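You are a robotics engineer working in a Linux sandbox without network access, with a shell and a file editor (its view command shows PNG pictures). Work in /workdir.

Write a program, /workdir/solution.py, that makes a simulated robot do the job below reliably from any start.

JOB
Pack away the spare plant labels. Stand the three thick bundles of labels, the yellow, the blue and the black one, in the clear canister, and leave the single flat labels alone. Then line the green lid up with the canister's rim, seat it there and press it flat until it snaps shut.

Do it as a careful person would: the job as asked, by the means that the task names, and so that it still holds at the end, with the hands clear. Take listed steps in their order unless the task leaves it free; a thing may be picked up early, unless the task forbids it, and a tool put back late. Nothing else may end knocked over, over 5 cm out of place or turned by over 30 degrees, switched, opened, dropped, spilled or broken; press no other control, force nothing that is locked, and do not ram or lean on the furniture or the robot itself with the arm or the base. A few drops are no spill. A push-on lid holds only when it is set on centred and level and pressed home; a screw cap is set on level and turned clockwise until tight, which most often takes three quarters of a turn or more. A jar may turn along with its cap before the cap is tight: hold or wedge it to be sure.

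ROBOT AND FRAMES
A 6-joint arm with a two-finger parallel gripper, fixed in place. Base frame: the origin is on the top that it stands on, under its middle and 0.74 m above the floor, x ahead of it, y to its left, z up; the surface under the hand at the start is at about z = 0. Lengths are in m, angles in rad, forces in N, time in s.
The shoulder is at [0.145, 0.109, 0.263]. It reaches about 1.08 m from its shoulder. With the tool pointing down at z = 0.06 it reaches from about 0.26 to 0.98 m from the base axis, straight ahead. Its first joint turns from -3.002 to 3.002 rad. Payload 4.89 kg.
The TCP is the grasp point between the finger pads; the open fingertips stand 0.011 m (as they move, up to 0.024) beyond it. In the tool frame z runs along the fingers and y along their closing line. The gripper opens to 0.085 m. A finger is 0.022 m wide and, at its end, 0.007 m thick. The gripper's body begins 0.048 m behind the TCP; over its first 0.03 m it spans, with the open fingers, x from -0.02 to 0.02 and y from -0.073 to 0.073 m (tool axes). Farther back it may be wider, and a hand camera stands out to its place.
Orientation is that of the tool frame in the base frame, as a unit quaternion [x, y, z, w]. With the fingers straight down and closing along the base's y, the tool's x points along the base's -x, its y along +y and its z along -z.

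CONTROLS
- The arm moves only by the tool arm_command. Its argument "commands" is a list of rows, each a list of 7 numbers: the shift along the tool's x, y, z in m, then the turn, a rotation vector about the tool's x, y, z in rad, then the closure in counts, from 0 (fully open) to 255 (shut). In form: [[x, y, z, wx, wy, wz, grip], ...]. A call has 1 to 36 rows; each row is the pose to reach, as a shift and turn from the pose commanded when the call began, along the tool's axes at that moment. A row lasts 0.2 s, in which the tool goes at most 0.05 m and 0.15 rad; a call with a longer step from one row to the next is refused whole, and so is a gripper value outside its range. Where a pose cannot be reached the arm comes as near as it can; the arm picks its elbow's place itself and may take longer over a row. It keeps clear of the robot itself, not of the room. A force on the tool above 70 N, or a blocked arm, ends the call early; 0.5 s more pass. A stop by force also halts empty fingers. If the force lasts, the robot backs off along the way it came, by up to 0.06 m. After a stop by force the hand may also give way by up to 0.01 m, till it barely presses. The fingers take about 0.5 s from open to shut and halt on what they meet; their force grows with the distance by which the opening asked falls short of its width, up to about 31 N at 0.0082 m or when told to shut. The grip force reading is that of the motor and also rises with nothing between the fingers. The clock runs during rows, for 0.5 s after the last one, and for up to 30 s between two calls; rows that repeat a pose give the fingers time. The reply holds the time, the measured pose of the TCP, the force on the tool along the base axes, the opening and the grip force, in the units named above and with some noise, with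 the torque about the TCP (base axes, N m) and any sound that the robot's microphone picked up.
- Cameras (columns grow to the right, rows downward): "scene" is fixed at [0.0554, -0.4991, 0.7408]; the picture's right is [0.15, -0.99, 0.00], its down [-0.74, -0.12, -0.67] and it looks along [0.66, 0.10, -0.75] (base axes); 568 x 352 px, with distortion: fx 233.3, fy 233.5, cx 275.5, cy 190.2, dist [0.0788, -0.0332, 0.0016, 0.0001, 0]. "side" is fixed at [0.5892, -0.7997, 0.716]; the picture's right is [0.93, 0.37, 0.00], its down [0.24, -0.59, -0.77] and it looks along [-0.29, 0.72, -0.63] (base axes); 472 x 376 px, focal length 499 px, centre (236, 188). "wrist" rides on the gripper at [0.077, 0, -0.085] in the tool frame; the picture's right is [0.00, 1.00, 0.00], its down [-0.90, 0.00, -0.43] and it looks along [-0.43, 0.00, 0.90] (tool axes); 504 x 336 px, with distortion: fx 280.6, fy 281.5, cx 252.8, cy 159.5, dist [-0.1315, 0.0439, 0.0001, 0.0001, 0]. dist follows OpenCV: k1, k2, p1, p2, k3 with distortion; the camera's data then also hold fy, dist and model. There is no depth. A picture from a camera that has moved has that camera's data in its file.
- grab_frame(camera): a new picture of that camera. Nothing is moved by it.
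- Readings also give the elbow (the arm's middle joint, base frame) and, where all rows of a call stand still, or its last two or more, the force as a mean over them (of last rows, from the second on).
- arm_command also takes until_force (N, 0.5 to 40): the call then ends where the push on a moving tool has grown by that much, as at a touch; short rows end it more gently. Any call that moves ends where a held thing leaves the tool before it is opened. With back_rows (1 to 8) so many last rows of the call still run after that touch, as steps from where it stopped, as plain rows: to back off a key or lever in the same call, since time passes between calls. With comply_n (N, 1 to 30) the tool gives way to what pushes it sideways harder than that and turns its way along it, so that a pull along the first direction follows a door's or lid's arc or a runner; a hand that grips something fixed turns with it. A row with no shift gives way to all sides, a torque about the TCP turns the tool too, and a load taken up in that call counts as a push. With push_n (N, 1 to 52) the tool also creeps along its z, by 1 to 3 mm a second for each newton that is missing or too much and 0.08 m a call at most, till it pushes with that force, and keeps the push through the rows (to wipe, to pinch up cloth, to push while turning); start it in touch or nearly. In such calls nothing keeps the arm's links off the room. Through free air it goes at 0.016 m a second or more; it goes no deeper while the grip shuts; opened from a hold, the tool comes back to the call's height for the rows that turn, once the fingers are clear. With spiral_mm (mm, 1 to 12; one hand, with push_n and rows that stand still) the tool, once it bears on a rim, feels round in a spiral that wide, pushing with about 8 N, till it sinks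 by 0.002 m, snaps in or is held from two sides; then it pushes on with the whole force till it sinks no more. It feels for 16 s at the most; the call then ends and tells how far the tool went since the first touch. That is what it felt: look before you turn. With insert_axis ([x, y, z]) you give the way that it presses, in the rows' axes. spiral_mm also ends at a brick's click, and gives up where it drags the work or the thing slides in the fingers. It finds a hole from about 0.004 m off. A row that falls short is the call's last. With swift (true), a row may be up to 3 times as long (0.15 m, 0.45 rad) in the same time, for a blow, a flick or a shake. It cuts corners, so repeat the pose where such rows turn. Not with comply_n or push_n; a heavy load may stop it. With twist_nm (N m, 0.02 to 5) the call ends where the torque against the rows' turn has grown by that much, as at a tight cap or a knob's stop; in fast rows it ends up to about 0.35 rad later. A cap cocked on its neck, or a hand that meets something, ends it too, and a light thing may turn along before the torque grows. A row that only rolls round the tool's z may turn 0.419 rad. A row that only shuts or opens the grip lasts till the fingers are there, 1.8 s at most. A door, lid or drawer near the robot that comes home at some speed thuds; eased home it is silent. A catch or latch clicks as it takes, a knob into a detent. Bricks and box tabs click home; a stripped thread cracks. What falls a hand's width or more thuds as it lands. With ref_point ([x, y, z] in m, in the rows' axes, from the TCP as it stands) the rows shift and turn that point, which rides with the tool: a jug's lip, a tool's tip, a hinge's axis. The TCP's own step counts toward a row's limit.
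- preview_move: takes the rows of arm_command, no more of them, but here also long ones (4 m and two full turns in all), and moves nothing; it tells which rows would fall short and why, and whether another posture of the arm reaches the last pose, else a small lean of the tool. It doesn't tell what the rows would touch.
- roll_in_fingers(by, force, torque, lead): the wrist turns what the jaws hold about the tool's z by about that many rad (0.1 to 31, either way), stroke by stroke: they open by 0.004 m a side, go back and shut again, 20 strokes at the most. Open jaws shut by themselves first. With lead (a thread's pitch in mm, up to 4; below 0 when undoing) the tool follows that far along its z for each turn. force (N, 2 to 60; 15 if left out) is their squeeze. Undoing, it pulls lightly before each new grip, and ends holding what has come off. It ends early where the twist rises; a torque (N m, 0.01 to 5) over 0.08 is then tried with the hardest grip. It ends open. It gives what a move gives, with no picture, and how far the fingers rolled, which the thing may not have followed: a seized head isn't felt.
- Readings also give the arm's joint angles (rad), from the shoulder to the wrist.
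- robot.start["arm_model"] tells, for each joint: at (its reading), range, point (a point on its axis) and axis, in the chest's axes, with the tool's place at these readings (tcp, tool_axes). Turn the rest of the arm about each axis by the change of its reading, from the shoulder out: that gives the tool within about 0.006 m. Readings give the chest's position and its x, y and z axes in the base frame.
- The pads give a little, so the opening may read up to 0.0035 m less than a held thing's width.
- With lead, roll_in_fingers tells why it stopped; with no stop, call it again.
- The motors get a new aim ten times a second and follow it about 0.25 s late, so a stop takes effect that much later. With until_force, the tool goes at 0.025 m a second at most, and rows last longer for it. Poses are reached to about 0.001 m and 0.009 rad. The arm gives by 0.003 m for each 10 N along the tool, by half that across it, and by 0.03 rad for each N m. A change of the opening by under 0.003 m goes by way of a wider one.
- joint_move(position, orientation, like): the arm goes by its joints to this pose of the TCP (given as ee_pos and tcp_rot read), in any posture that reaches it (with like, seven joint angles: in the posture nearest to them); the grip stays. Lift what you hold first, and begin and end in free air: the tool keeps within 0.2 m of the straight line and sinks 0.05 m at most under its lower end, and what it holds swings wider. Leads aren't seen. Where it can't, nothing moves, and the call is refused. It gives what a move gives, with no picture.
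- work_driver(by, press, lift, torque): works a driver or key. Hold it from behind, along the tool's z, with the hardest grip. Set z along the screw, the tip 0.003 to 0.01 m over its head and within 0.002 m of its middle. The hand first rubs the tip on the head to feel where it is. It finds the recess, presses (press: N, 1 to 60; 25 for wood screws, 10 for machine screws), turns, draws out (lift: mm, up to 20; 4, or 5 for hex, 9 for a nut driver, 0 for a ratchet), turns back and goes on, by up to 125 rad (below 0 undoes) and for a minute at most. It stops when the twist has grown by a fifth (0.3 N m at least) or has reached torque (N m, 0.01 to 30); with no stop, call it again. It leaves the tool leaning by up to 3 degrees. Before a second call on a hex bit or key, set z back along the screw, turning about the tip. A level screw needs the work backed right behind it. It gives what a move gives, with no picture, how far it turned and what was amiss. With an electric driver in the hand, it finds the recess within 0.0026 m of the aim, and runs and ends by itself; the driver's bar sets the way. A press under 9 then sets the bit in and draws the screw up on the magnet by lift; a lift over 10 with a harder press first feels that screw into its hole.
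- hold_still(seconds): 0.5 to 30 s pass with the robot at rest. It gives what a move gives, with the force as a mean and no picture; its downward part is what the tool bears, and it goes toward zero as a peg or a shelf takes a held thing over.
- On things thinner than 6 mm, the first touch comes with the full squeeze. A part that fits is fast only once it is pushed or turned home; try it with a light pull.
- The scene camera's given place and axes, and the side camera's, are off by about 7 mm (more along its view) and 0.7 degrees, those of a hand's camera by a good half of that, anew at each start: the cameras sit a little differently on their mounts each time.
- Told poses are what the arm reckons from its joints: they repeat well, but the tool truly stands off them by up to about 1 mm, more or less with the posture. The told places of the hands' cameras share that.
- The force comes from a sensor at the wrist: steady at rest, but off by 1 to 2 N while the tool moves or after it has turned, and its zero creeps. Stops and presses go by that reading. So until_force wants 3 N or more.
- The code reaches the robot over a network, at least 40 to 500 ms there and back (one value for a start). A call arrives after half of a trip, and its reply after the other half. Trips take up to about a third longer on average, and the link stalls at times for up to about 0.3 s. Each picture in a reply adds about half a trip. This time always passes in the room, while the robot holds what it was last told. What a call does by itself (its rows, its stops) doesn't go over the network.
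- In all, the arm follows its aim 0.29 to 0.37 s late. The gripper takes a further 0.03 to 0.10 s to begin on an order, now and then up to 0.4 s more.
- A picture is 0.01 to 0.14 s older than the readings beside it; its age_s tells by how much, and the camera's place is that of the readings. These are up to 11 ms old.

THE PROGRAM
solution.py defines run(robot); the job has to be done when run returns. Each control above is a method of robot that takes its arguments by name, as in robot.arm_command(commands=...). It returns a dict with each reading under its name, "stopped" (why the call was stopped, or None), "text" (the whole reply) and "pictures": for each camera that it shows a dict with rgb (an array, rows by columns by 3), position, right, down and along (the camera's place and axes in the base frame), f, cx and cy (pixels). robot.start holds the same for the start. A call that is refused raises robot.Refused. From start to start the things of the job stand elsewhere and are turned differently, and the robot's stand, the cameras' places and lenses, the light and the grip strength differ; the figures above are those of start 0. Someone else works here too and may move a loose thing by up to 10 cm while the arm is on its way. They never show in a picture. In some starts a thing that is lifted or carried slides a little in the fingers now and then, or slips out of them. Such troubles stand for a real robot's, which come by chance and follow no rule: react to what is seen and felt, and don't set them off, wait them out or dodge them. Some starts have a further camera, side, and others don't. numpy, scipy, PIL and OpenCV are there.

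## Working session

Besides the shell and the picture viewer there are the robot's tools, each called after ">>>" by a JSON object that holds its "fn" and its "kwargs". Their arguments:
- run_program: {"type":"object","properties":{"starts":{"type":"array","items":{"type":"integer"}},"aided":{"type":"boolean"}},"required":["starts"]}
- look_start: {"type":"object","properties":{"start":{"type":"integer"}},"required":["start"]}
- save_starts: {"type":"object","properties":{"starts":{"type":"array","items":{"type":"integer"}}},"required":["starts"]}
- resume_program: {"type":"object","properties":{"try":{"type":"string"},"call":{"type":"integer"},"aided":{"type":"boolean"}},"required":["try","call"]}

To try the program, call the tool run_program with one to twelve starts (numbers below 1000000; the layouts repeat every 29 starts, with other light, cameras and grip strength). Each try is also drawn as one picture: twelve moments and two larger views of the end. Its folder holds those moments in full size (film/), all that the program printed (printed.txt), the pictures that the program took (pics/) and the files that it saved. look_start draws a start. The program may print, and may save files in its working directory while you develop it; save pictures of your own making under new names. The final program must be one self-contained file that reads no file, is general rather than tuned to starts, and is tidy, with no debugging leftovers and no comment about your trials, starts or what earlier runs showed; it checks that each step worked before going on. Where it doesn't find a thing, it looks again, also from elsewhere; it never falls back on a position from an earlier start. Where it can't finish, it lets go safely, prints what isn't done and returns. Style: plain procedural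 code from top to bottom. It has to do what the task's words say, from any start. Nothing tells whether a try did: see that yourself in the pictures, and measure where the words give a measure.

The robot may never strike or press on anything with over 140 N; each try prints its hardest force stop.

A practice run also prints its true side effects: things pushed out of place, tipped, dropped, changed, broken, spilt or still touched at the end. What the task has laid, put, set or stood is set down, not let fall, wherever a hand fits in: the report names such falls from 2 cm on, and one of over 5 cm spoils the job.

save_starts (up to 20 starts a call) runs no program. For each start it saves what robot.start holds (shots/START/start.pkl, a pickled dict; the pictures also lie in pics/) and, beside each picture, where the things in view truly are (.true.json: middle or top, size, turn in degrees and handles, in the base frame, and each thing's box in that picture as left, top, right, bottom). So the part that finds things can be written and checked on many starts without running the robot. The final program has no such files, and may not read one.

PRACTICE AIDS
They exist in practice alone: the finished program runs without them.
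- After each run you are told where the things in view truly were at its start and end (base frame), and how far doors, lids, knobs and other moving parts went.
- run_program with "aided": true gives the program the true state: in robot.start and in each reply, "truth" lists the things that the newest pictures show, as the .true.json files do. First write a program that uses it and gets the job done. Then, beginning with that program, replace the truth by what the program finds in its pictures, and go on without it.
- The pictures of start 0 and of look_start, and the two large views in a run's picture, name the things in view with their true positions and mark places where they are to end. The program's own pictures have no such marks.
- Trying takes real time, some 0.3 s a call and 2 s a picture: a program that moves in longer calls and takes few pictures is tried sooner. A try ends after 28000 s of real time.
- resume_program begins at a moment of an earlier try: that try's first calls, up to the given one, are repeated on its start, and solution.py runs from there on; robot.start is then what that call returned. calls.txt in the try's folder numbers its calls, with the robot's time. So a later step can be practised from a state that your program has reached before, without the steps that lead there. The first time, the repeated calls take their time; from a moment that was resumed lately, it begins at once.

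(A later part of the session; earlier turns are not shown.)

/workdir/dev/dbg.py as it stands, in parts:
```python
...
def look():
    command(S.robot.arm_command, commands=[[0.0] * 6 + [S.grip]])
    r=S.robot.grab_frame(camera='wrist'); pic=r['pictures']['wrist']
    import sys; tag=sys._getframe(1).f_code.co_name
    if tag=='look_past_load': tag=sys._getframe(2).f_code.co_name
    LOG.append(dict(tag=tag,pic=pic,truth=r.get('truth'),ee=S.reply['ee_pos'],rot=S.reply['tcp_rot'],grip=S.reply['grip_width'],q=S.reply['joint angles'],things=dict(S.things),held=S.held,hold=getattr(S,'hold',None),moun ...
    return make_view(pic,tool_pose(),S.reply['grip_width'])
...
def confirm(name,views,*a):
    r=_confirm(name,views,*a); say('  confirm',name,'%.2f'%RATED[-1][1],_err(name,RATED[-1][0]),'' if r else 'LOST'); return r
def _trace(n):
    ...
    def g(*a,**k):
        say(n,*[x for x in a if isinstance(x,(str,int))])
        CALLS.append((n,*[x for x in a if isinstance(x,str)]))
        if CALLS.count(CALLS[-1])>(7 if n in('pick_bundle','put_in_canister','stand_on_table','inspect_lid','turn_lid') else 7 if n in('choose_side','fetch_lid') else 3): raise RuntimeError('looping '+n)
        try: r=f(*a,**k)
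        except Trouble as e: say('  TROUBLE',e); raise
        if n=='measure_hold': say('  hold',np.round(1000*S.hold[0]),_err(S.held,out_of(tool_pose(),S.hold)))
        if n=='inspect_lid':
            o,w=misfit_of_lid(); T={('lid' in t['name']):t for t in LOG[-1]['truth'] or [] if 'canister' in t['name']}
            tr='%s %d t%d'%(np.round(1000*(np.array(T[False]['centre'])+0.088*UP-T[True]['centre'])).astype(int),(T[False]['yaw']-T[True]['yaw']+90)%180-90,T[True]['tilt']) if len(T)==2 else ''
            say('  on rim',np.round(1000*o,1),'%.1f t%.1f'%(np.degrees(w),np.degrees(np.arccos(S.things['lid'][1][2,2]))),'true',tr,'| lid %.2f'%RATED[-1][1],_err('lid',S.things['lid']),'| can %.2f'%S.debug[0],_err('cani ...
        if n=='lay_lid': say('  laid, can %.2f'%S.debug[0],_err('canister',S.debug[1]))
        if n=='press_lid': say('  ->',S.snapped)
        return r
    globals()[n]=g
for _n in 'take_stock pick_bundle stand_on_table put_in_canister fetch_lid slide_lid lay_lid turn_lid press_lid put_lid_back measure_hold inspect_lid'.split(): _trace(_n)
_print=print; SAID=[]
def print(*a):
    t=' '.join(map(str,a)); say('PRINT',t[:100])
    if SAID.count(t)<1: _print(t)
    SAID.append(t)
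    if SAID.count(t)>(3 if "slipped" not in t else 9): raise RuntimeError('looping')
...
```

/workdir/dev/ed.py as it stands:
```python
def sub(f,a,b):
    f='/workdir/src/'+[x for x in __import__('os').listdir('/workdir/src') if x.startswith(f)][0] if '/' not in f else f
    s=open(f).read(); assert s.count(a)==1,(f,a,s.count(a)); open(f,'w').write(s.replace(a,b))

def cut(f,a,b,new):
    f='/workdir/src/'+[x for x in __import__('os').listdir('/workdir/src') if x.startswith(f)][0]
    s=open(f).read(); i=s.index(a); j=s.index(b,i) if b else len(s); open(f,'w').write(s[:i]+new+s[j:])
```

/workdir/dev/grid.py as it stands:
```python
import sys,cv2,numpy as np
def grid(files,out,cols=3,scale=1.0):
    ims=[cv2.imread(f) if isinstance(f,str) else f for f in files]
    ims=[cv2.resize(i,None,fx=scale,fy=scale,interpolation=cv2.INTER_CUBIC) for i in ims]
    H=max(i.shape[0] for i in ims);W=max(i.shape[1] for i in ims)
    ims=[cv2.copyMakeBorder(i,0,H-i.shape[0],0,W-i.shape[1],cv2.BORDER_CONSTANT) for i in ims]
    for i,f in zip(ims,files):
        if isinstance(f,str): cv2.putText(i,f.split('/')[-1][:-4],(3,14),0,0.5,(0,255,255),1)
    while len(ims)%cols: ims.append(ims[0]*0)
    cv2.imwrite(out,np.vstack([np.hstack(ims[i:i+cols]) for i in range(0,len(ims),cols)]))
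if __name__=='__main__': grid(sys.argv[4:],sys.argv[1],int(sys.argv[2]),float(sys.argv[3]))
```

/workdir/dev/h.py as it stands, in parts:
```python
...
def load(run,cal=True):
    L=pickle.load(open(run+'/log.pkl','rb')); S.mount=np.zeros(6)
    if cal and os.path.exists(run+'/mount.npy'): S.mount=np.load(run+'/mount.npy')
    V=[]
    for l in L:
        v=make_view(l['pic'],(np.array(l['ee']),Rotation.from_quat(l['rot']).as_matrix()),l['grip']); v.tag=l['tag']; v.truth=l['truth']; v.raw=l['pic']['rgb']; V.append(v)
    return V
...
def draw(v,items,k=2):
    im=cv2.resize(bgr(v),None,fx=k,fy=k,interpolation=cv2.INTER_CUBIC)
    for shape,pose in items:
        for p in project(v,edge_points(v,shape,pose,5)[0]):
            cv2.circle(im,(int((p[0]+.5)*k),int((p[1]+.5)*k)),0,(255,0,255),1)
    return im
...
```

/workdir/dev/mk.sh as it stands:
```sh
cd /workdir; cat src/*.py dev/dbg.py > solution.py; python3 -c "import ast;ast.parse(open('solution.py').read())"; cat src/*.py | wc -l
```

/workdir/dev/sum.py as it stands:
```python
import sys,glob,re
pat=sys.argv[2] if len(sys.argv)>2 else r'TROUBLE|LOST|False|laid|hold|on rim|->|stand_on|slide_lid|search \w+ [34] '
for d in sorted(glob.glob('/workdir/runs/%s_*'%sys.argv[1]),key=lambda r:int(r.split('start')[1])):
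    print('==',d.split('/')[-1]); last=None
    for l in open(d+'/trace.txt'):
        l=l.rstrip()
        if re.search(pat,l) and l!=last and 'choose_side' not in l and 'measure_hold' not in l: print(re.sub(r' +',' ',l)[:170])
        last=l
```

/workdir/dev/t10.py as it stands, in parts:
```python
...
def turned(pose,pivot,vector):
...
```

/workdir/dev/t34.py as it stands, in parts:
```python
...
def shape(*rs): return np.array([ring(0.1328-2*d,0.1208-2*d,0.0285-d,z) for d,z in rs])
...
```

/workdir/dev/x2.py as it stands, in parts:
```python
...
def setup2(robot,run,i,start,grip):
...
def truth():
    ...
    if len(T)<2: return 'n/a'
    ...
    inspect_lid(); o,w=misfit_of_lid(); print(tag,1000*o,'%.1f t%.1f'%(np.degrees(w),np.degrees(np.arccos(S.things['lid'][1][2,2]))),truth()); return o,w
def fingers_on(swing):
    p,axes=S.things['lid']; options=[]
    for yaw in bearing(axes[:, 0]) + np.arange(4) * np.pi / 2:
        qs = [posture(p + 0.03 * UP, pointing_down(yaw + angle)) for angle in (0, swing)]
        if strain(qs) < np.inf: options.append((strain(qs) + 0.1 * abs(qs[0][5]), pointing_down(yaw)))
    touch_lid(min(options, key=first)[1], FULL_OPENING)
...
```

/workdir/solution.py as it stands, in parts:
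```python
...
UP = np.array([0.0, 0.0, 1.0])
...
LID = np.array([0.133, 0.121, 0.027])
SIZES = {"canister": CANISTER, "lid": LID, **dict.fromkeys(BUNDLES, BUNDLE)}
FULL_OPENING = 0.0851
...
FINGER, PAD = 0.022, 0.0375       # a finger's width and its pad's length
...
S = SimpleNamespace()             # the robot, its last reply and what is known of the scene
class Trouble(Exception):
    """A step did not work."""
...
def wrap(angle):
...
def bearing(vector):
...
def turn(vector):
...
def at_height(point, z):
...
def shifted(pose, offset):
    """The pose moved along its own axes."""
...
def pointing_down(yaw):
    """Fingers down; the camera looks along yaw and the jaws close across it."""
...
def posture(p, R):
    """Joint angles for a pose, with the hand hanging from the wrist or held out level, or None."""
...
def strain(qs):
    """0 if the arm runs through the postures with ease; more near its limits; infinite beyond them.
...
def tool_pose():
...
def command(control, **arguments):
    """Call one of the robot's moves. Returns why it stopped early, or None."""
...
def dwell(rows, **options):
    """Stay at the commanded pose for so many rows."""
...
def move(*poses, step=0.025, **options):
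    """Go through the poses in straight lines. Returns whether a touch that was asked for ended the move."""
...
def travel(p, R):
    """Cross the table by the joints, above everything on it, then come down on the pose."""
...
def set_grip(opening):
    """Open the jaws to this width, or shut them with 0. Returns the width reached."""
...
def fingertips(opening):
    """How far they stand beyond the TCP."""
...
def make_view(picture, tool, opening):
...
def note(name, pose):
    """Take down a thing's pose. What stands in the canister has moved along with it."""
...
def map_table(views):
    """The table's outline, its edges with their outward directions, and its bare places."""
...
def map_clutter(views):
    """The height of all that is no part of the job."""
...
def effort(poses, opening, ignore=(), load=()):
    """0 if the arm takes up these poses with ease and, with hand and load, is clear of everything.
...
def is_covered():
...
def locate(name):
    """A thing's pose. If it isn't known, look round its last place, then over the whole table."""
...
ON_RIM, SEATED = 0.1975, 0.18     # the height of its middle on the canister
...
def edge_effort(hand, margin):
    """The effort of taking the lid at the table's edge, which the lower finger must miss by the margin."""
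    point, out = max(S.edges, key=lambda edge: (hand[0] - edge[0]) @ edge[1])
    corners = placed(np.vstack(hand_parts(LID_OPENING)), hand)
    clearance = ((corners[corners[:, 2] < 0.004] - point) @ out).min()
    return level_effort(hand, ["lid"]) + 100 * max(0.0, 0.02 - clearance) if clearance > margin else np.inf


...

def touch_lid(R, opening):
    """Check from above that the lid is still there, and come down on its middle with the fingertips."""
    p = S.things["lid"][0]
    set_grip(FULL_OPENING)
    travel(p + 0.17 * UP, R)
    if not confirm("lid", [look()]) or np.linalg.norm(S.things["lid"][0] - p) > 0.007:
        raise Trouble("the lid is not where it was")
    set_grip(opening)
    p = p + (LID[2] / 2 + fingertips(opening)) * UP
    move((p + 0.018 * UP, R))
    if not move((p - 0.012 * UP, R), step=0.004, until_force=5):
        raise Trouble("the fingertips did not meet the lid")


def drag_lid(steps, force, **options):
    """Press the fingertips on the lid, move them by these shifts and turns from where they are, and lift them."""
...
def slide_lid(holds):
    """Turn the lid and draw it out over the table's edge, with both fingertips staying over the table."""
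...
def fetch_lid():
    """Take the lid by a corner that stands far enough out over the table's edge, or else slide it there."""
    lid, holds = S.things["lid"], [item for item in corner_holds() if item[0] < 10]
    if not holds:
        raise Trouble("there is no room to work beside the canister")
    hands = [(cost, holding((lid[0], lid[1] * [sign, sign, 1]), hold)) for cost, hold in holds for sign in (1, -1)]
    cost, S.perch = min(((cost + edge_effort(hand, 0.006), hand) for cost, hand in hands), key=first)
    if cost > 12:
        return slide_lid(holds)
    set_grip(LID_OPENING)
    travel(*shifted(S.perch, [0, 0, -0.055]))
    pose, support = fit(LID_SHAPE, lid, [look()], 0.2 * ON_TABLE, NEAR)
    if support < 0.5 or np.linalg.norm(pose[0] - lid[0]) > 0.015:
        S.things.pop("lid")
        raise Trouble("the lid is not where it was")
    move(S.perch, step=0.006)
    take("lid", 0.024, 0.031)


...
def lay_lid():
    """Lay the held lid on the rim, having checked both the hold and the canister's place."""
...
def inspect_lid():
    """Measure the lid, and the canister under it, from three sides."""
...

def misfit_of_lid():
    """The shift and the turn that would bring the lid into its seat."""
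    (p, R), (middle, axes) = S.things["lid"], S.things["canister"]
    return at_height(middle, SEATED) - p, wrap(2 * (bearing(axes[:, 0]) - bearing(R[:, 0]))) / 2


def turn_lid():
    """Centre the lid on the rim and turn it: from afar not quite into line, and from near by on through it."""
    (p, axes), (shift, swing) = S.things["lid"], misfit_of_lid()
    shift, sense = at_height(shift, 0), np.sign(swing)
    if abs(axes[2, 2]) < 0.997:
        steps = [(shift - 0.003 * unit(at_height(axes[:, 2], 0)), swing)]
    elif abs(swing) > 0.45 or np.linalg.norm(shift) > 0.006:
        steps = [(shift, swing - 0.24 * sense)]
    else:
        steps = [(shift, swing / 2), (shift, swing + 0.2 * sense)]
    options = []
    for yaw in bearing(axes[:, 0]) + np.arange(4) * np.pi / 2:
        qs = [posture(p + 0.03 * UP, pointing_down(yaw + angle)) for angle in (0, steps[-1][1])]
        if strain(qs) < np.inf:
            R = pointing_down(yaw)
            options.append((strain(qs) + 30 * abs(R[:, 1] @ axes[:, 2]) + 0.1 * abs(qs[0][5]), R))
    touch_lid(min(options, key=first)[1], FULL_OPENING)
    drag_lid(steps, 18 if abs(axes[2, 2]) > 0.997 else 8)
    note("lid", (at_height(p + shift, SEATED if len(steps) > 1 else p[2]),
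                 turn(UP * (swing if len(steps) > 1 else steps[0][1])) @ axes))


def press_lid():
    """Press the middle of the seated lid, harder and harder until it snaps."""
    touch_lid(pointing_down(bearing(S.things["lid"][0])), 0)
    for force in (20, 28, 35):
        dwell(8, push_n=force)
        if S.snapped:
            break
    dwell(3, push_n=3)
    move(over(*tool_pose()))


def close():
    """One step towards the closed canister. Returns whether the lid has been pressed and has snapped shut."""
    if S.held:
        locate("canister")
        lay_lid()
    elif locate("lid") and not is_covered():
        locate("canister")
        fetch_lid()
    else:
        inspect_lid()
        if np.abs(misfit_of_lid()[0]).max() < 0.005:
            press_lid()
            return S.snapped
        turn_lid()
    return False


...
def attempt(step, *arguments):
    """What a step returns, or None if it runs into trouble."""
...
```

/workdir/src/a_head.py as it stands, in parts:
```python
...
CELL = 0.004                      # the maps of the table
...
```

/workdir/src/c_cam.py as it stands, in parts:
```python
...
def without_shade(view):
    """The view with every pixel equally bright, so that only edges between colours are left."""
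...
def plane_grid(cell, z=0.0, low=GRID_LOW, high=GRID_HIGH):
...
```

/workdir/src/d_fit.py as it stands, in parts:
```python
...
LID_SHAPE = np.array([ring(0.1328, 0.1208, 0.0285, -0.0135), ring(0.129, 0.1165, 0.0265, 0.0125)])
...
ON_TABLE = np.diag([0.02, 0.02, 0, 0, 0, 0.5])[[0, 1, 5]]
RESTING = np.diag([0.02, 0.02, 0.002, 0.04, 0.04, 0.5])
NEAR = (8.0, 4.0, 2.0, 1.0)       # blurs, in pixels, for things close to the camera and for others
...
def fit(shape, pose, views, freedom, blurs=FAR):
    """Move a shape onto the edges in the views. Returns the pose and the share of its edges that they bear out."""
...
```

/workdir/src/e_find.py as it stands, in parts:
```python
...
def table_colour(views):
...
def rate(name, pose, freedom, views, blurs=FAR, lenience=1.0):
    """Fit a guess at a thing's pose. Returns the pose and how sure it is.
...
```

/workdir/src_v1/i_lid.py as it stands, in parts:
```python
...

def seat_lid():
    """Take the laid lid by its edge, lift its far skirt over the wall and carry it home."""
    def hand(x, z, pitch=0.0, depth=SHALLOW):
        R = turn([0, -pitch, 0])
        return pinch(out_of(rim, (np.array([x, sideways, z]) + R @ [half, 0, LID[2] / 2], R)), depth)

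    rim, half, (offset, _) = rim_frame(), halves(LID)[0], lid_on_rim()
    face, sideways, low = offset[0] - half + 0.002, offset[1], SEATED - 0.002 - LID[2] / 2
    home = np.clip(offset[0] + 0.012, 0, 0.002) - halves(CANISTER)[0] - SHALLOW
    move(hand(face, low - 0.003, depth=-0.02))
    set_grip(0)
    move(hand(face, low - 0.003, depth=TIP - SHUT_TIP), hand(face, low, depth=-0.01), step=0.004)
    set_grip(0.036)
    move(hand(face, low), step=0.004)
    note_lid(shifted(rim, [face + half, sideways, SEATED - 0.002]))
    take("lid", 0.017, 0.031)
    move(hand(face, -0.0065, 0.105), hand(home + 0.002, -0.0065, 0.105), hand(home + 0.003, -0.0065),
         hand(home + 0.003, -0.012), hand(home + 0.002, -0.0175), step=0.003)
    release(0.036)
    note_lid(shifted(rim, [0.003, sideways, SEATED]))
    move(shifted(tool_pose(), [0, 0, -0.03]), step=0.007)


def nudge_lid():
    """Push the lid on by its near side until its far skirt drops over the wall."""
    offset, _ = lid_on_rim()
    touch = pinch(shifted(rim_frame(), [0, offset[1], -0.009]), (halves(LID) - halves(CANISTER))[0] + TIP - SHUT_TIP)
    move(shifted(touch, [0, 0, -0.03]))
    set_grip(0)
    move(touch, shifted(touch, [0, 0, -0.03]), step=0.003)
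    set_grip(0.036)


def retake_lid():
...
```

```bash
cd /workdir && rm -rf src_v2 && cp -r src src_v2 && python3 - <<'E'
exec(open('dev/ed.py').read())
cut('i_lid','def misfit_of_lid():','def press_lid():','''def misfit_of_lid():
    """The shift and the turn that would bring the lid into its seat."""
    (p, R), (middle, axes) = S.things["lid"], S.things["canister"]
    return at_height(middle, SEATED) - p, wrap(2 * (bearing(axes[:, 0]) - bearing(R[:, 0]))) / 2


def wrist_for(swings):
    """The easiest of the hand's orientations, square to the lid, in which it can turn by these angles."""
    (p, axes), options = S.things["lid"], []
    for yaw in bearing(axes[:, 0]) + np.arange(4) * np.pi / 2:
        qs = [posture(p + 0.03 * UP, pointing_down(yaw + swing)) for swing in (0, *swings)]
        if strain(qs) < np.inf:
            options.append((strain(qs) + 0.1 * abs(qs[0][5]), pointing_down(yaw)))
    if not options:
        raise Trouble("the lid is out of reach")
    return min(options, key=first)[1]


def centre_lid():
    """Centre the lid on the rim, a little short of lining up. It follows a shift only while it is being turned."""
    (p, axes), (shift, swing) = S.things["lid"], misfit_of_lid()
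    swings = swing - np.copysign([0.22] if abs(swing) > 0.4 else [0.5, 0.22], swing)
    touch_lid(wrist_for(swings), FULL_OPENING)
    drag_lid([(at_height(shift, 0), angle) for angle in swings], 18)
    note("lid", (p + at_height(shift, 0), turn(UP * swings[-1]) @ axes))


def turn_lid_home():
    """Turn the centred lid into line, bit by bit, until it drops from under the fingertips."""
    (p, axes), (shift, swing) = S.things["lid"], misfit_of_lid()
    touch_lid(wrist_for([swing]), FULL_OPENING)
    dwell(4, push_n=18)
    dwell(3)
    push = S.reply["wrist_force"][2]
    for _ in range(int((abs(swing) + 0.14) / 0.025)):
        command(S.robot.arm_command, commands=[[0, 0, 0, 0, 0, -0.025 * np.sign(swing), S.grip]] * 3)
        if S.reply["wrist_force"][2] < push - 8:
            break
    move(shifted(tool_pose(), [0, 0, -0.05]))
    note("lid", (p + shift, turn(UP * swing) @ axes))


def overhang():
    """The direction in which the lid stands out the most over the canister, and its half width that way."""
    middle, walls = S.things["canister"]
    offset = (S.things["lid"][0] - middle) @ walls
    k = np.argmax(np.abs(offset[:2]))
    return walls[:, k] * np.sign(offset[k]), LID[k] / 2


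def nudge_lid():
    """One side of the lid rides on the rim: push the low side in until it meets the wall."""
    (out, half), middle = overhang(), S.things["canister"][0]
    flush = at_height(middle, ON_RIM) + out * (half + FINGER / 2 - 0.002)
    R = min((pointing_down(bearing(sign * out)) for sign in (1, -1)),
            key=lambda R: effort([(flush + 0.02 * out, R)], 0.05, SIZES))
    hover_over_lid(R)
    set_grip(0.05)
    move((flush + 0.02 * out + 0.07 * UP, R), (flush + 0.02 * out, R), step=0.015)
    move((flush, R), step=0.002)
    move((flush + 0.015 * out, R), step=0.005)


def take_lid_off():
    """One side of the lid has fallen inside: draw it further out that way, and take it again by a corner."""
    (p, axes), out = S.things["lid"], overhang()[0]
    missing = 0.04 - (p - S.things["canister"][0]) @ out
    if missing < 0.005:
        return fetch_lid()
    touch_lid(wrist_for([]), 0)
    drag_lid([((missing + 0.002) * out, 0)], 5)
    note("lid", (p + missing * out, axes))


''')
sub('i_lid','''def touch_lid(R, opening):
    """Check from above that the lid is still there, and come down on its middle with the fingertips."""
    p = S.things["lid"][0]
    set_grip(FULL_OPENING)
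    travel(p + 0.17 * UP, R)
    if not confirm("lid", [look()]) or np.linalg.norm(S.things["lid"][0] - p) > 0.007:
        raise Trouble("the lid is not where it was")
    set_grip(opening)
    p = p + (LID[2] / 2 + fingertips(opening)) * UP
''','''def hover_over_lid(R):
    """Check from above that the lid is still there."""
    lid = S.things["lid"]
    set_grip(FULL_OPENING)
    travel(lid[0] + 0.17 * UP, R)
    if not confirm("lid", [look()]) or np.linalg.norm(S.things["lid"][0] - lid[0]) > 0.007:
        raise Trouble("the lid is not where it was")
    note("lid", lid)


def touch_lid(R, opening):
    """Come down on the lid's middle with the fingertips."""
    hover_over_lid(R)
    set_grip(opening)
    p = S.things["lid"][0] + (LID[2] / 2 + fingertips(opening)) * UP
''')
sub('i_lid',"clearance = ((corners[corners[:, 2] < 0.004] - point) @ out).min()","clearance = ((corners[corners[:, 2] < 0.004] - point) @ out).min(initial=1.0)")
sub('i_lid','''    if cost > 12:
        return slide_lid(holds)
''','''    if cost > 12 and is_covered():
        raise Trouble("there is no room to take the lid off again")
    if cost > 12:
        return slide_lid(holds)
''')
cut('i_lid','def close():',None,'''def seat_lid():
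    """Look how the lid lies on the canister, and do what that calls for. Returns whether it has snapped shut."""
    inspect_lid()
    (shift, swing), walls = misfit_of_lid(), S.things["canister"][1]
    aside, is_down = np.abs(shift @ walls)[:2].max(), shift[2] > -0.005
    if is_down and aside < 0.005:
        press_lid()
        return S.snapped
    if is_down:
        take_lid_off()
    elif abs(S.things["lid"][1][2, 2]) < 0.997:
        nudge_lid()
    elif abs(swing) > 0.4 or aside > 0.002:
        centre_lid()
    else:
        turn_lid_home()
    return False


def close():
    """One step towards the closed canister. Returns whether the lid has been pressed and has snapped shut."""
    if S.held:
        locate("canister")
        lay_lid()
    elif locate("lid") and not is_covered():
        locate("canister")
        fetch_lid()
    else:
        return seat_lid()
    return False


''')
sub('/workdir/dev/dbg.py',"lay_lid turn_lid press_lid","lay_lid centre_lid turn_lid_home nudge_lid take_lid_off press_lid")
sub('/workdir/dev/dbg.py',"7 if n in('pick_bundle','put_in_canister','stand_on_table','inspect_lid','turn_lid') else 7 if n in('choose_side','fetch_lid') else 3","16 if n=='inspect_lid' else 7 if n in('pick_bundle','put_in_canister','stand_on_table','centre_lid','fetch_lid') else 4")
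sub('/workdir/dev/sum.py',"stand_on|slide_lid|","stand_on|slide_lid|nudge|lid_off|")
E
cat > dev/x3.py <<'E'
def run(robot):
    setup2(robot,'066_start0',49,0,0)
    L=pickle.load(open('/workdir/runs/066_start0/log.pkl','rb'))
    V=[make_view(l['pic'],(np.array(l['ee']),Rotation.from_quat(l['rot']).as_matrix()),l['grip']) for l in L[:17]]
    now=S.things; S.things=dict(L[17]['things']); map_table(V); map_clutter(V); S.things=now; S.first_views=V; S.troubles=Counter(); S.tried=[]
    for k in range(12):
        if attempt(close): break
        print(k,S.held,truth())
E
cat src/*.py dev/x2.py dev/x3.py | python3 -c "
import sys,re
s=sys.stdin.read(); i=s.rindex('def nudge_lid():'); j=s.index('def touch_at'); print(s[:i]+s[j:])" > solution.py; python3 - <<'E'
s=open('/workdir/dev/x2.py').read(); open('/workdir/dev/x2.py','w').write(s[:s.index('def fingers_on')])
E
```

```text
(no output)
```

>>> {"fn": "resume_program", "kwargs": {"try": "066_start0", "call": 254, "aided": true}}

```text
start 0: the program ran to its end; ended at 1174 s after 379 calls; force stops 0; side effects: none; picture: runs/072_start0/film.png
truly, at the start (base frame, m): bundle of plant labels middle [0.588, -0.18, 0.069], turned -57.0 degrees; label canister middle [0.363, -0.44, 0.092], turned 174.0 degrees; bundle of plant labels middle [0.224, -0.248, 0.069], turned 169.0 degrees; bundle of plant labels middle [0.479, -0.091, 0.069], turned 156.0 degrees
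truly, at the end (base frame, m): bundle of plant labels middle [0.365, -0.471, 0.073], turned -93.0 degrees; label canister middle [0.365, -0.441, 0.092], turned 177.0 degrees; bundle of plant labels middle [0.365, -0.441, 0.073], turned 87.0 degrees; canister lid middle [0.371, -0.441, 0.187], turned -1.0 degrees; garden marker middle [0.487, -0.567, 0.009], turned 131.0 degrees; marker cap middle [0.528, -0.532, 0.01], turned 131.0 degrees; plant label middle [0.392, -0.272, 0.001], turned 133.0 degrees; plant label middle [0.413, -0.246, 0.001], turned 140.0 degrees; wooden dibber middle [0.56, -0.373, 0.007], turned -141.0 degrees; plant label middle [0.433, -0.22, 0.001], turned 133.0 degrees; seed packet middle [0.129, -0.395, 0.001], turned -49.0 degrees; plant label middle [0.454, -0.194, 0.001], turned 138.0 degrees; seed packet middle [0.441, -0.715, 0.02], turned 140.0 degrees; soil block middle [0.154, -0.663, 0.026], turned 130.0 degrees; soil block middle [0.115, -0.618, 0.026], turned 131.0 degrees; soil block middle [0.189, -0.703, 0.026], turned 132.0 degrees
0 None true [-25   3   2] 0 t0 can [0.364, -0.44] 175
1 None true [-30   4   2] 0 t0 can [0.364, -0.44] 175
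2 None true [-35   3   2] 1 t0 can [0.365, -0.441] 175
the lid is not where it was
3 None true [-35   3   2] 1 t0 can [0.365, -0.441] 175
the lid is not where it was
4 None true [-35   3   2] 1 t0 can [0.365, -0.441] 175
the lid is not where it was
5 None true [-35   3   2] 1 t0 can [0.365, -0.441] 175
the lid is not where it was
6 None true [-35   3   2] 1 t0 can [0.365, -0.441] 175
the lid is not where it was
7 None true [-35   3   2] 1 t0 can [0.365, -0.441] 175
8 lid true [-35   4   2] 1 t1 can [0.365, -0.441] 175
9 None true [ 13  -2 -18] 35 t0 can [0.365, -0.441] 175
10 None true [  1   1 -18] 14 t0 can [0.365, -0.441] 175
11 None true [-6  0 -7] -2 t9 can [0.365, -0.441] 177
```

```bash
cd /workdir && tail -3 runs/072_start0/calls.txt; ls runs/072_start0/pics | tr '\n' ' ' | cut -c1-1500
```

```text
631 1172.0 s arm_command
632 1173.6 s arm_command
633 1173.9 s grab_frame
300_wrist.json 300_wrist.png 306_wrist.json 306_wrist.png 310_wrist.json 310_wrist.png 314_wrist.json 314_wrist.png 321_wrist.json 321_wrist.png 328_scene.json 328_scene.png 333_wrist.json 333_wrist.png 337_wrist.json 337_wrist.png 341_wrist.json 341_wrist.png 348_wrist.json 348_wrist.png 355_scene.json 355_scene.png 360_wrist.json 360_wrist.png 364_wrist.json 364_wrist.png 368_wrist.json 368_wrist.png 375_wrist.json 375_wrist.png 382_scene.json 382_scene.png 387_wrist.json 387_wrist.png 391_wrist.json 391_wrist.png 395_wrist.json 395_wrist.png 404_wrist.json 404_wrist.png 405_scene.json 405_scene.png 412_wrist.json 412_wrist.png 416_wrist.json 416_wrist.png 420_wrist.json 420_wrist.png 427_wrist.json 427_wrist.png 431_wrist.json 431_wrist.png 435_wrist.json 435_wrist.png 443_wrist.json 443_wrist.png 444_scene.json 444_scene.png 451_wrist.json 451_wrist.png 455_wrist.json 455_wrist.png 459_wrist.json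 459_wrist.png 465_wrist.json 465_wrist.png 470_wrist.json 470_wrist.png 474_wrist.json 474_wrist.png 482_wrist.json 482_wrist.png 483_scene.json 483_scene.png 490_wrist.json 490_wrist.png 494_wrist.json 494_wrist.png 498_wrist.json 498_wrist.png 504_wrist.json 504_wrist.png 509_wrist.json 509_wrist.png 513_wrist.json 513_wrist.png 521_wrist.json 521_wrist.png 522_scene.json 522_scene.png 529_wrist.json 529_wrist.png 533_wrist.json 533_wrist.png 537_wrist.json 537_wrist.png 543_wrist.json 543_wrist.png 547_wrist.json 547_wrist.png 552_wrist.json 552_wrist.png 560_wrist.json 560_wr
```

View /workdir/runs/072_start0/film.png

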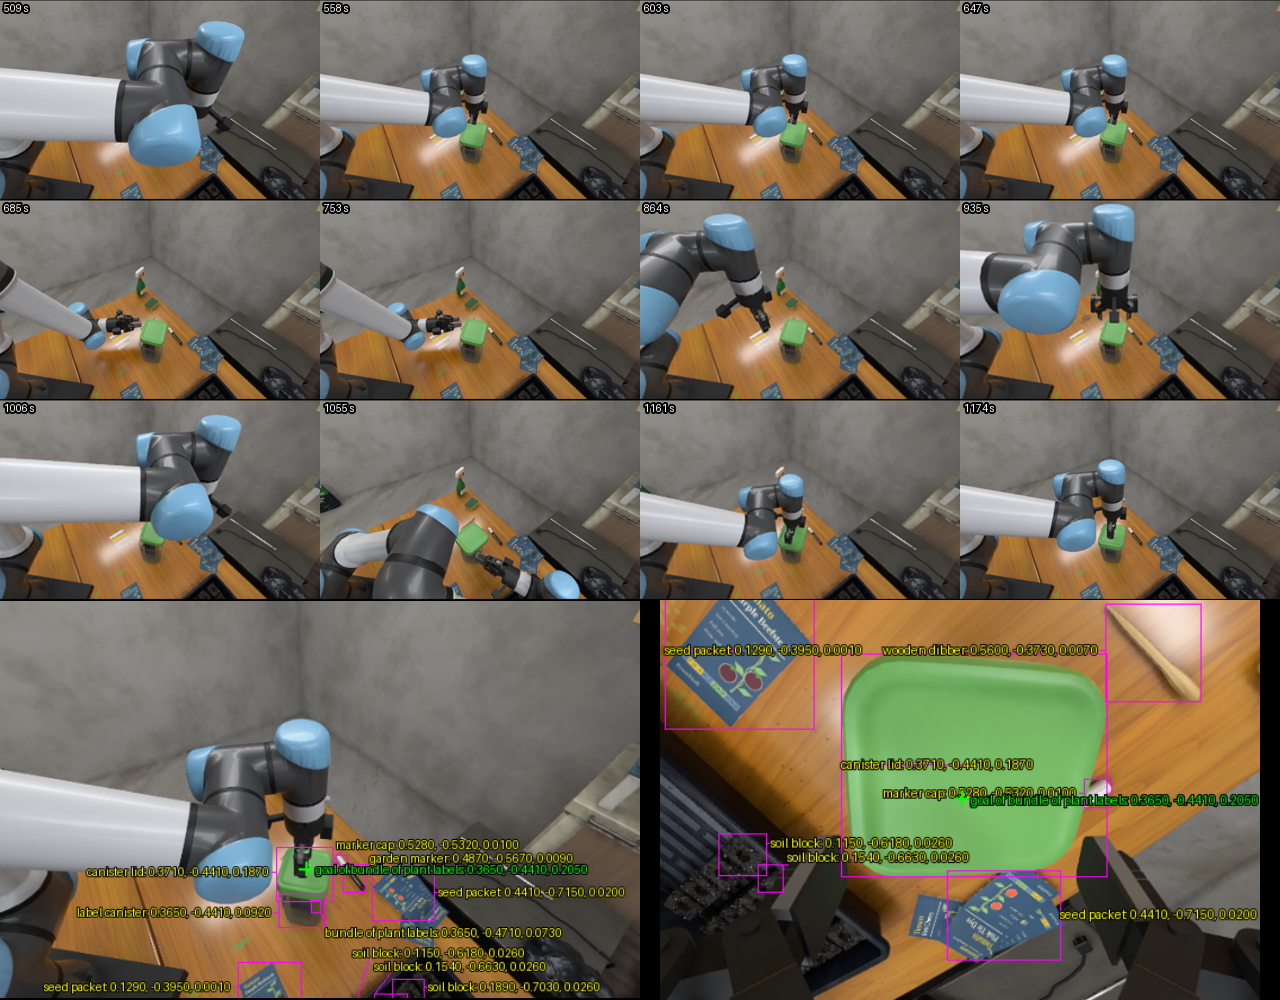

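```bash
cd /workdir && cat runs/072_start0/pics/404_wrist.json; cat > dev/t37.py <<'E'
exec(open('/workdir/dev/h.py').read())
import json
from PIL import Image
L=pickle.load(open('runs/066_start0/log.pkl','rb')); S.mount=L[49]['mount']
def fromfile(f,opening):
    pic=json.load(open(f+'.json')); pic['rgb']=np.array(Image.open(f+'.png').convert('RGB'))
    A=np.column_stack([pic['right'],pic['down'],pic['along']]); l=L[0]; R0=Rotation.from_quat(l['rot']).as_matrix(); p0=l['pic']
    A0=np.column_stack([p0['right'],p0['down'],p0['along']]); R=A@A0.T@R0; p=np.array(pic['position'])-R@R0.T@(np.array(p0['position'])-l['ee'])
    v=make_view(pic,(p,R),opening); v.raw=pic['rgb']; return v
ims=[]
for n in (404,443,482,521,560):
    v=fromfile('runs/072_start0/pics/%d_wrist'%n,0.04); lid=np.array([0.4,-0.444,0.178]),turn(UP*np.radians(174))
    out=[]
    for vv in (v,without_shade(v)):
        pose,sup=fit(LID_SHAPE,lid,[vv],0.2*ON_TABLE,NEAR); out.append((round(sup,2),np.round(1000*(pose[0]-lid[0]))))
    print(n,out); ims.append(draw(v,[(LID_SHAPE,lid)],1))
cv2.imwrite('out/a.png',np.hstack([ims[0],ims[1],ims[4]]))
E
python3 dev/t37.py
```

```text
{"position": [0.4942, -0.2438, 0.1733], "right": [0.007, 0.0145, 0.9999], "down": [-0.9817, 0.1906, 0.004], "along": [-0.1905, -0.9815, 0.0157], "f": 280.6, "cx": 252.8, "cy": 159.5, "fy": 281.5, "dist": [-0.1315, 0.0439, 0.0001, 0.0001, 0], "model": "radial", "age_s": 0.021}404 [(np.float64(0.81), array([ 1., -3.,  0.])), (np.float64(0.69), array([ 1., -3.,  0.]))]
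443 [(np.float64(0.9), array([ 1., -4.,  0.])), (np.float64(0.68), array([ 1., -3.,  0.]))]
482 [(np.float64(0.86), array([ 1., -3.,  0.])), (np.float64(0.69), array([ 1., -3.,  0.]))]
521 [(np.float64(0.89), array([ 1., -3.,  0.])), (np.float64(0.69), array([ 1., -3.,  0.]))]
560 [(np.float64(0.8), array([ 0., -3.,  0.])), (np.float64(0.68), array([ 1., -2.,  0.]))]
```

```bash
cd /workdir && python3 - <<'E'
s=open('dev/t37.py').read(); open('dev/t37.py','w').write(s[:s.index('ims=[]')]+'''
V=load('runs/066_start0',False); S.wood=table_colour(V[:14]); S.table=np.ones(plane_grid(CELL).shape[:2],np.uint8); ims=[]
for ns,n in (((387,391,395),404),((427,431,435),443),((543,547,552),560)):
    S.things={'lid':(np.array([0.402,-0.444,0.178]),turn(UP*np.radians(174)))}
    print(confirm('lid',[fromfile('runs/072_start0/pics/%d_wrist'%k,0.085) for k in ns],RESTING)); lid=S.things['lid']; print(np.round(lid[0],4),np.round(lid[1][:,2],3))
    v=fromfile('runs/072_start0/pics/%d_wrist'%n,0.04)
    for vv in (v,without_shade(v)):
        pose,sup=fit(LID_SHAPE,lid,[vv],0.2*ON_TABLE,NEAR); print(round(sup,2),np.round(1000*(pose[0]-lid[0])))
    ims.append(draw(v,[(LID_SHAPE,lid)],1))
cv2.imwrite('out/a.png',np.hstack(ims))
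''')
E
python3 dev/t37.py
```

```text
True
[ 0.3998 -0.4439  0.1705] [0.009 0.002 1.   ]
0.14 [ 6. -2.  0.]
0.06 [ 8. -1.  0.]
True
[ 0.4002 -0.4438  0.1704] [0.008 0.005 1.   ]
0.18 [7. 1. 0.]
0.11 [7. 2. 0.]
True
[ 0.3999 -0.4437  0.1704] [0.003 0.006 1.   ]
0.15 [ 5. -1.  0.]
0.12 [9. 2. 0.]
```

View /workdir/out/a.png

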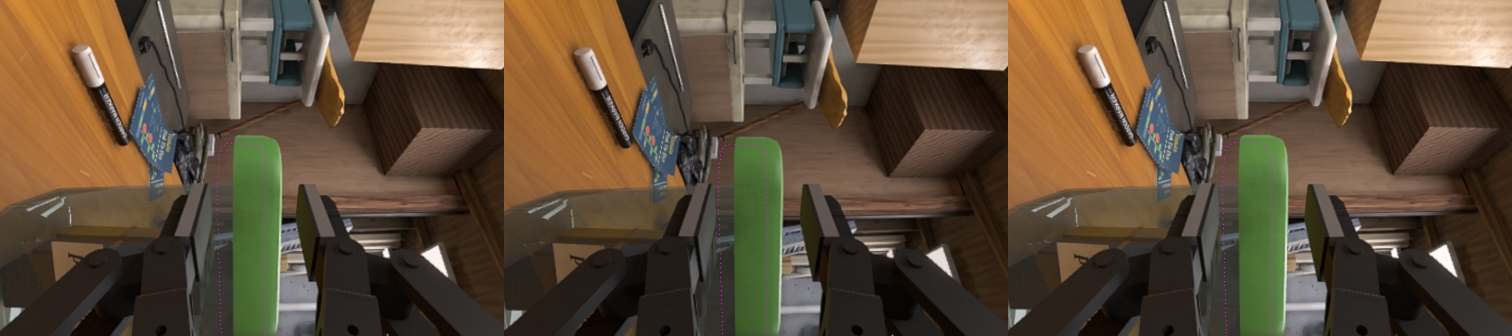

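```bash
cd /workdir && python3 - <<'E'
s=open('dev/t37.py').read(); open('dev/t37.py','w').write(s[:s.index('for ns,n in')]+'''
VV=[fromfile('runs/072_start0/pics/%d_wrist'%k,0.085) for k in (387,391,395)]
for z in (0.17,0.178,0.185):
    S.things={'lid':(np.array([0.402,-0.444,z]),turn(UP*np.radians(174)))}
    pose,sure=rate('lid',S.things['lid'],RESTING,VV); print(np.round(pose[0],4),sure)
print(S.mount)
cv2.imwrite('out/a.png',np.hstack([draw(v,[(LID_SHAPE,pose)],3)[380:900,500:1050] for v in VV]))
''')
E
python3 dev/t37.py; cat runs/072_start0/pics/387_wrist.json
```

```text
[ 0.3997 -0.444   0.1693] 0.6714200789741277
[ 0.3998 -0.4439  0.1705] 0.660502812205766
[ 0.4024 -0.4418  0.1753] 0.6073266266206048
[0. 0. 0. 0. 0. 0.]
{"position": [0.6138, -0.3768, 0.465], "right": [0.3036, -0.9528, -0.0019], "down": [-0.8598, -0.2749, 0.4304], "along": [-0.4106, -0.1291, -0.9026], "f": 280.6, "cx": 252.8, "cy": 159.5, "fy": 281.5, "dist": [-0.1315, 0.0439, 0.0001, 0.0001, 0], "model": "radial", "age_s": 0.025}
```

View /workdir/out/a.png

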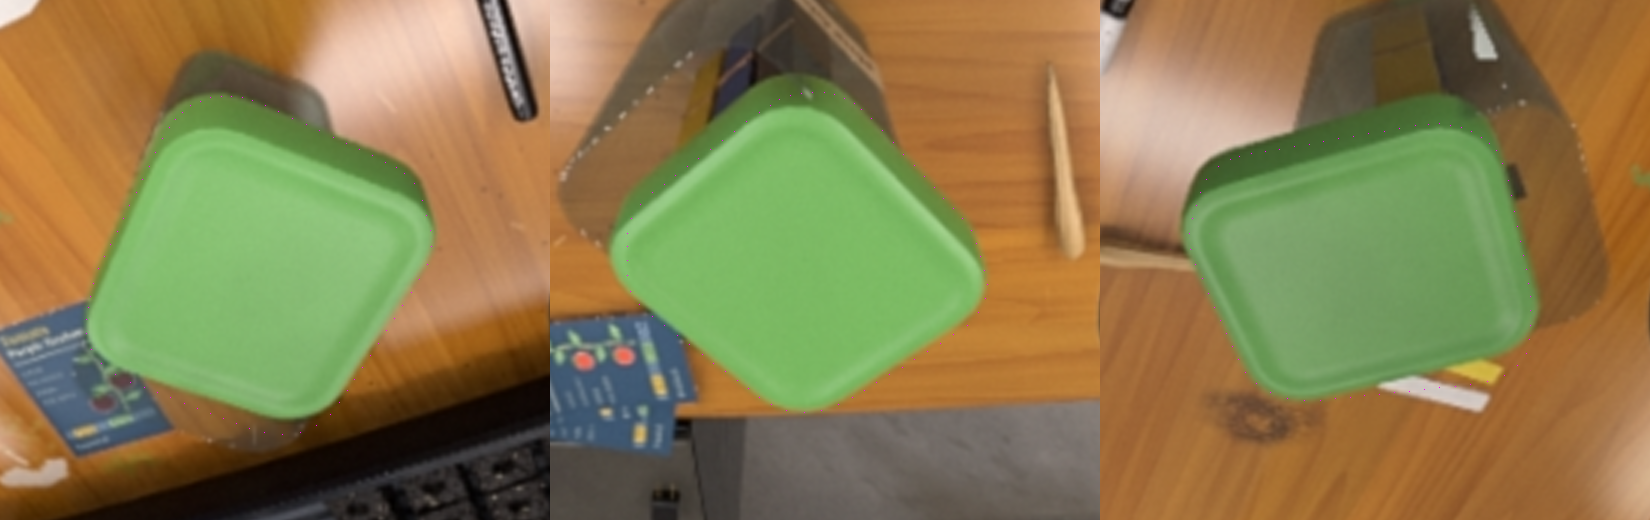

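```bash
cd /workdir && python3 - <<'E'
s=open('dev/t37.py').read(); open('dev/t37.py','w').write(s[:s.index('VV=[')]+'''
S.mount=L[49]['mount']
for ns,n in (((387,391,395),404),((427,431,435),443),((543,547,552),560)):
    S.things={'lid':(np.array([0.402,-0.444,0.178]),turn(UP*np.radians(174)))}
    print(confirm('lid',[fromfile('runs/072_start0/pics/%d_wrist'%k,0.085) for k in ns],RESTING)); lid=S.things['lid']; print(np.round(lid[0],4),np.round(lid[1][:,2],3))
    v=fromfile('runs/072_start0/pics/%d_wrist'%n,0.04)
    for vv in (v,without_shade(v)):
        pose,sup=fit(LID_SHAPE,lid,[vv],0.2*ON_TABLE,NEAR); print(round(sup,2),np.round(1000*(pose[0]-lid[0])))
        pose,sup=fit(LID_SHAPE,lid,[vv],0.2*RESTING,NEAR); print('  ',round(sup,2),np.round(1000*(pose[0]-lid[0])))
''')
E
python3 dev/t37.py
```

```text
True
[ 0.3998 -0.4436  0.1778] [0.005 0.016 1.   ]
0.48 [2. 7. 0.]
   0.88 [ 1. -3.  1.]
0.35 [1. 5. 0.]
   0.7 [ 1. -3.  1.]
True
[ 0.4    -0.4436  0.1777] [0.002 0.016 1.   ]
0.5 [1. 6. 0.]
   0.9 [ 1. -4.  1.]
0.35 [1. 4. 0.]
   0.69 [ 1. -3.  0.]
True
[ 0.3999 -0.4435  0.1777] [0.001 0.016 1.   ]
0.43 [ -1. -18.   0.]
   0.89 [ 1. -4.  1.]
0.35 [1. 7. 0.]
   0.7 [ 1. -3.  1.]
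```

```bash
cd /workdir && python3 - <<'E'
exec(open('dev/ed.py').read())
sub('i_lid','pose, support = fit(LID_SHAPE, lid, [look()], 0.2 * ON_TABLE, NEAR)','pose, support = fit(LID_SHAPE, lid, [look()], 0.2 * RESTING, NEAR)')
sub('/workdir/dev/x3.py',"    for k in range(12):","    S.things['lid']=S.last['lid']=(np.array([0.365,-0.441,0.18]),S.things['canister'][1])\n    for k in range(4):")
E
cat src/*.py dev/x2.py dev/x3.py > solution.py
```

```text
(no output)
```

>>> {"fn": "resume_program", "kwargs": {"try": "072_start0", "call": 632, "aided": true}}

```text
start 0: the program ran to its end; ended at 1263 s after 49 calls; force stops 0; side effects: none; picture: runs/073_start0/film.png
truly, at the start (base frame, m): bundle of plant labels middle [0.588, -0.18, 0.069], turned -57.0 degrees; label canister middle [0.363, -0.44, 0.092], turned 174.0 degrees; bundle of plant labels middle [0.224, -0.248, 0.069], turned 169.0 degrees; bundle of plant labels middle [0.479, -0.091, 0.069], turned 156.0 degrees
truly, at the end (base frame, m): bundle of plant labels middle [0.364, -0.472, 0.073], turned -93.0 degrees; label canister middle [0.363, -0.442, 0.092], turned 177.0 degrees; bundle of plant labels middle [0.363, -0.442, 0.073], turned 87.0 degrees; canister lid middle [0.363, -0.442, 0.179], turned -3.0 degrees; garden marker middle [0.487, -0.567, 0.009], turned 131.0 degrees; marker cap middle [0.528, -0.532, 0.01], turned 131.0 degrees; plant label middle [0.392, -0.272, 0.001], turned 133.0 degrees; plant label middle [0.413, -0.246, 0.001], turned 140.0 degrees; wooden dibber middle [0.56, -0.373, 0.007], turned -141.0 degrees; plant label middle [0.433, -0.22, 0.001], turned 133.0 degrees; seed packet middle [0.129, -0.395, 0.001], turned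 -49.0 degrees
0 None true [0 0 0] 0 t0 can [0.363, -0.441] 177
```

```bash
cd /workdir && sh dev/mk.sh
```

```text
1454
```

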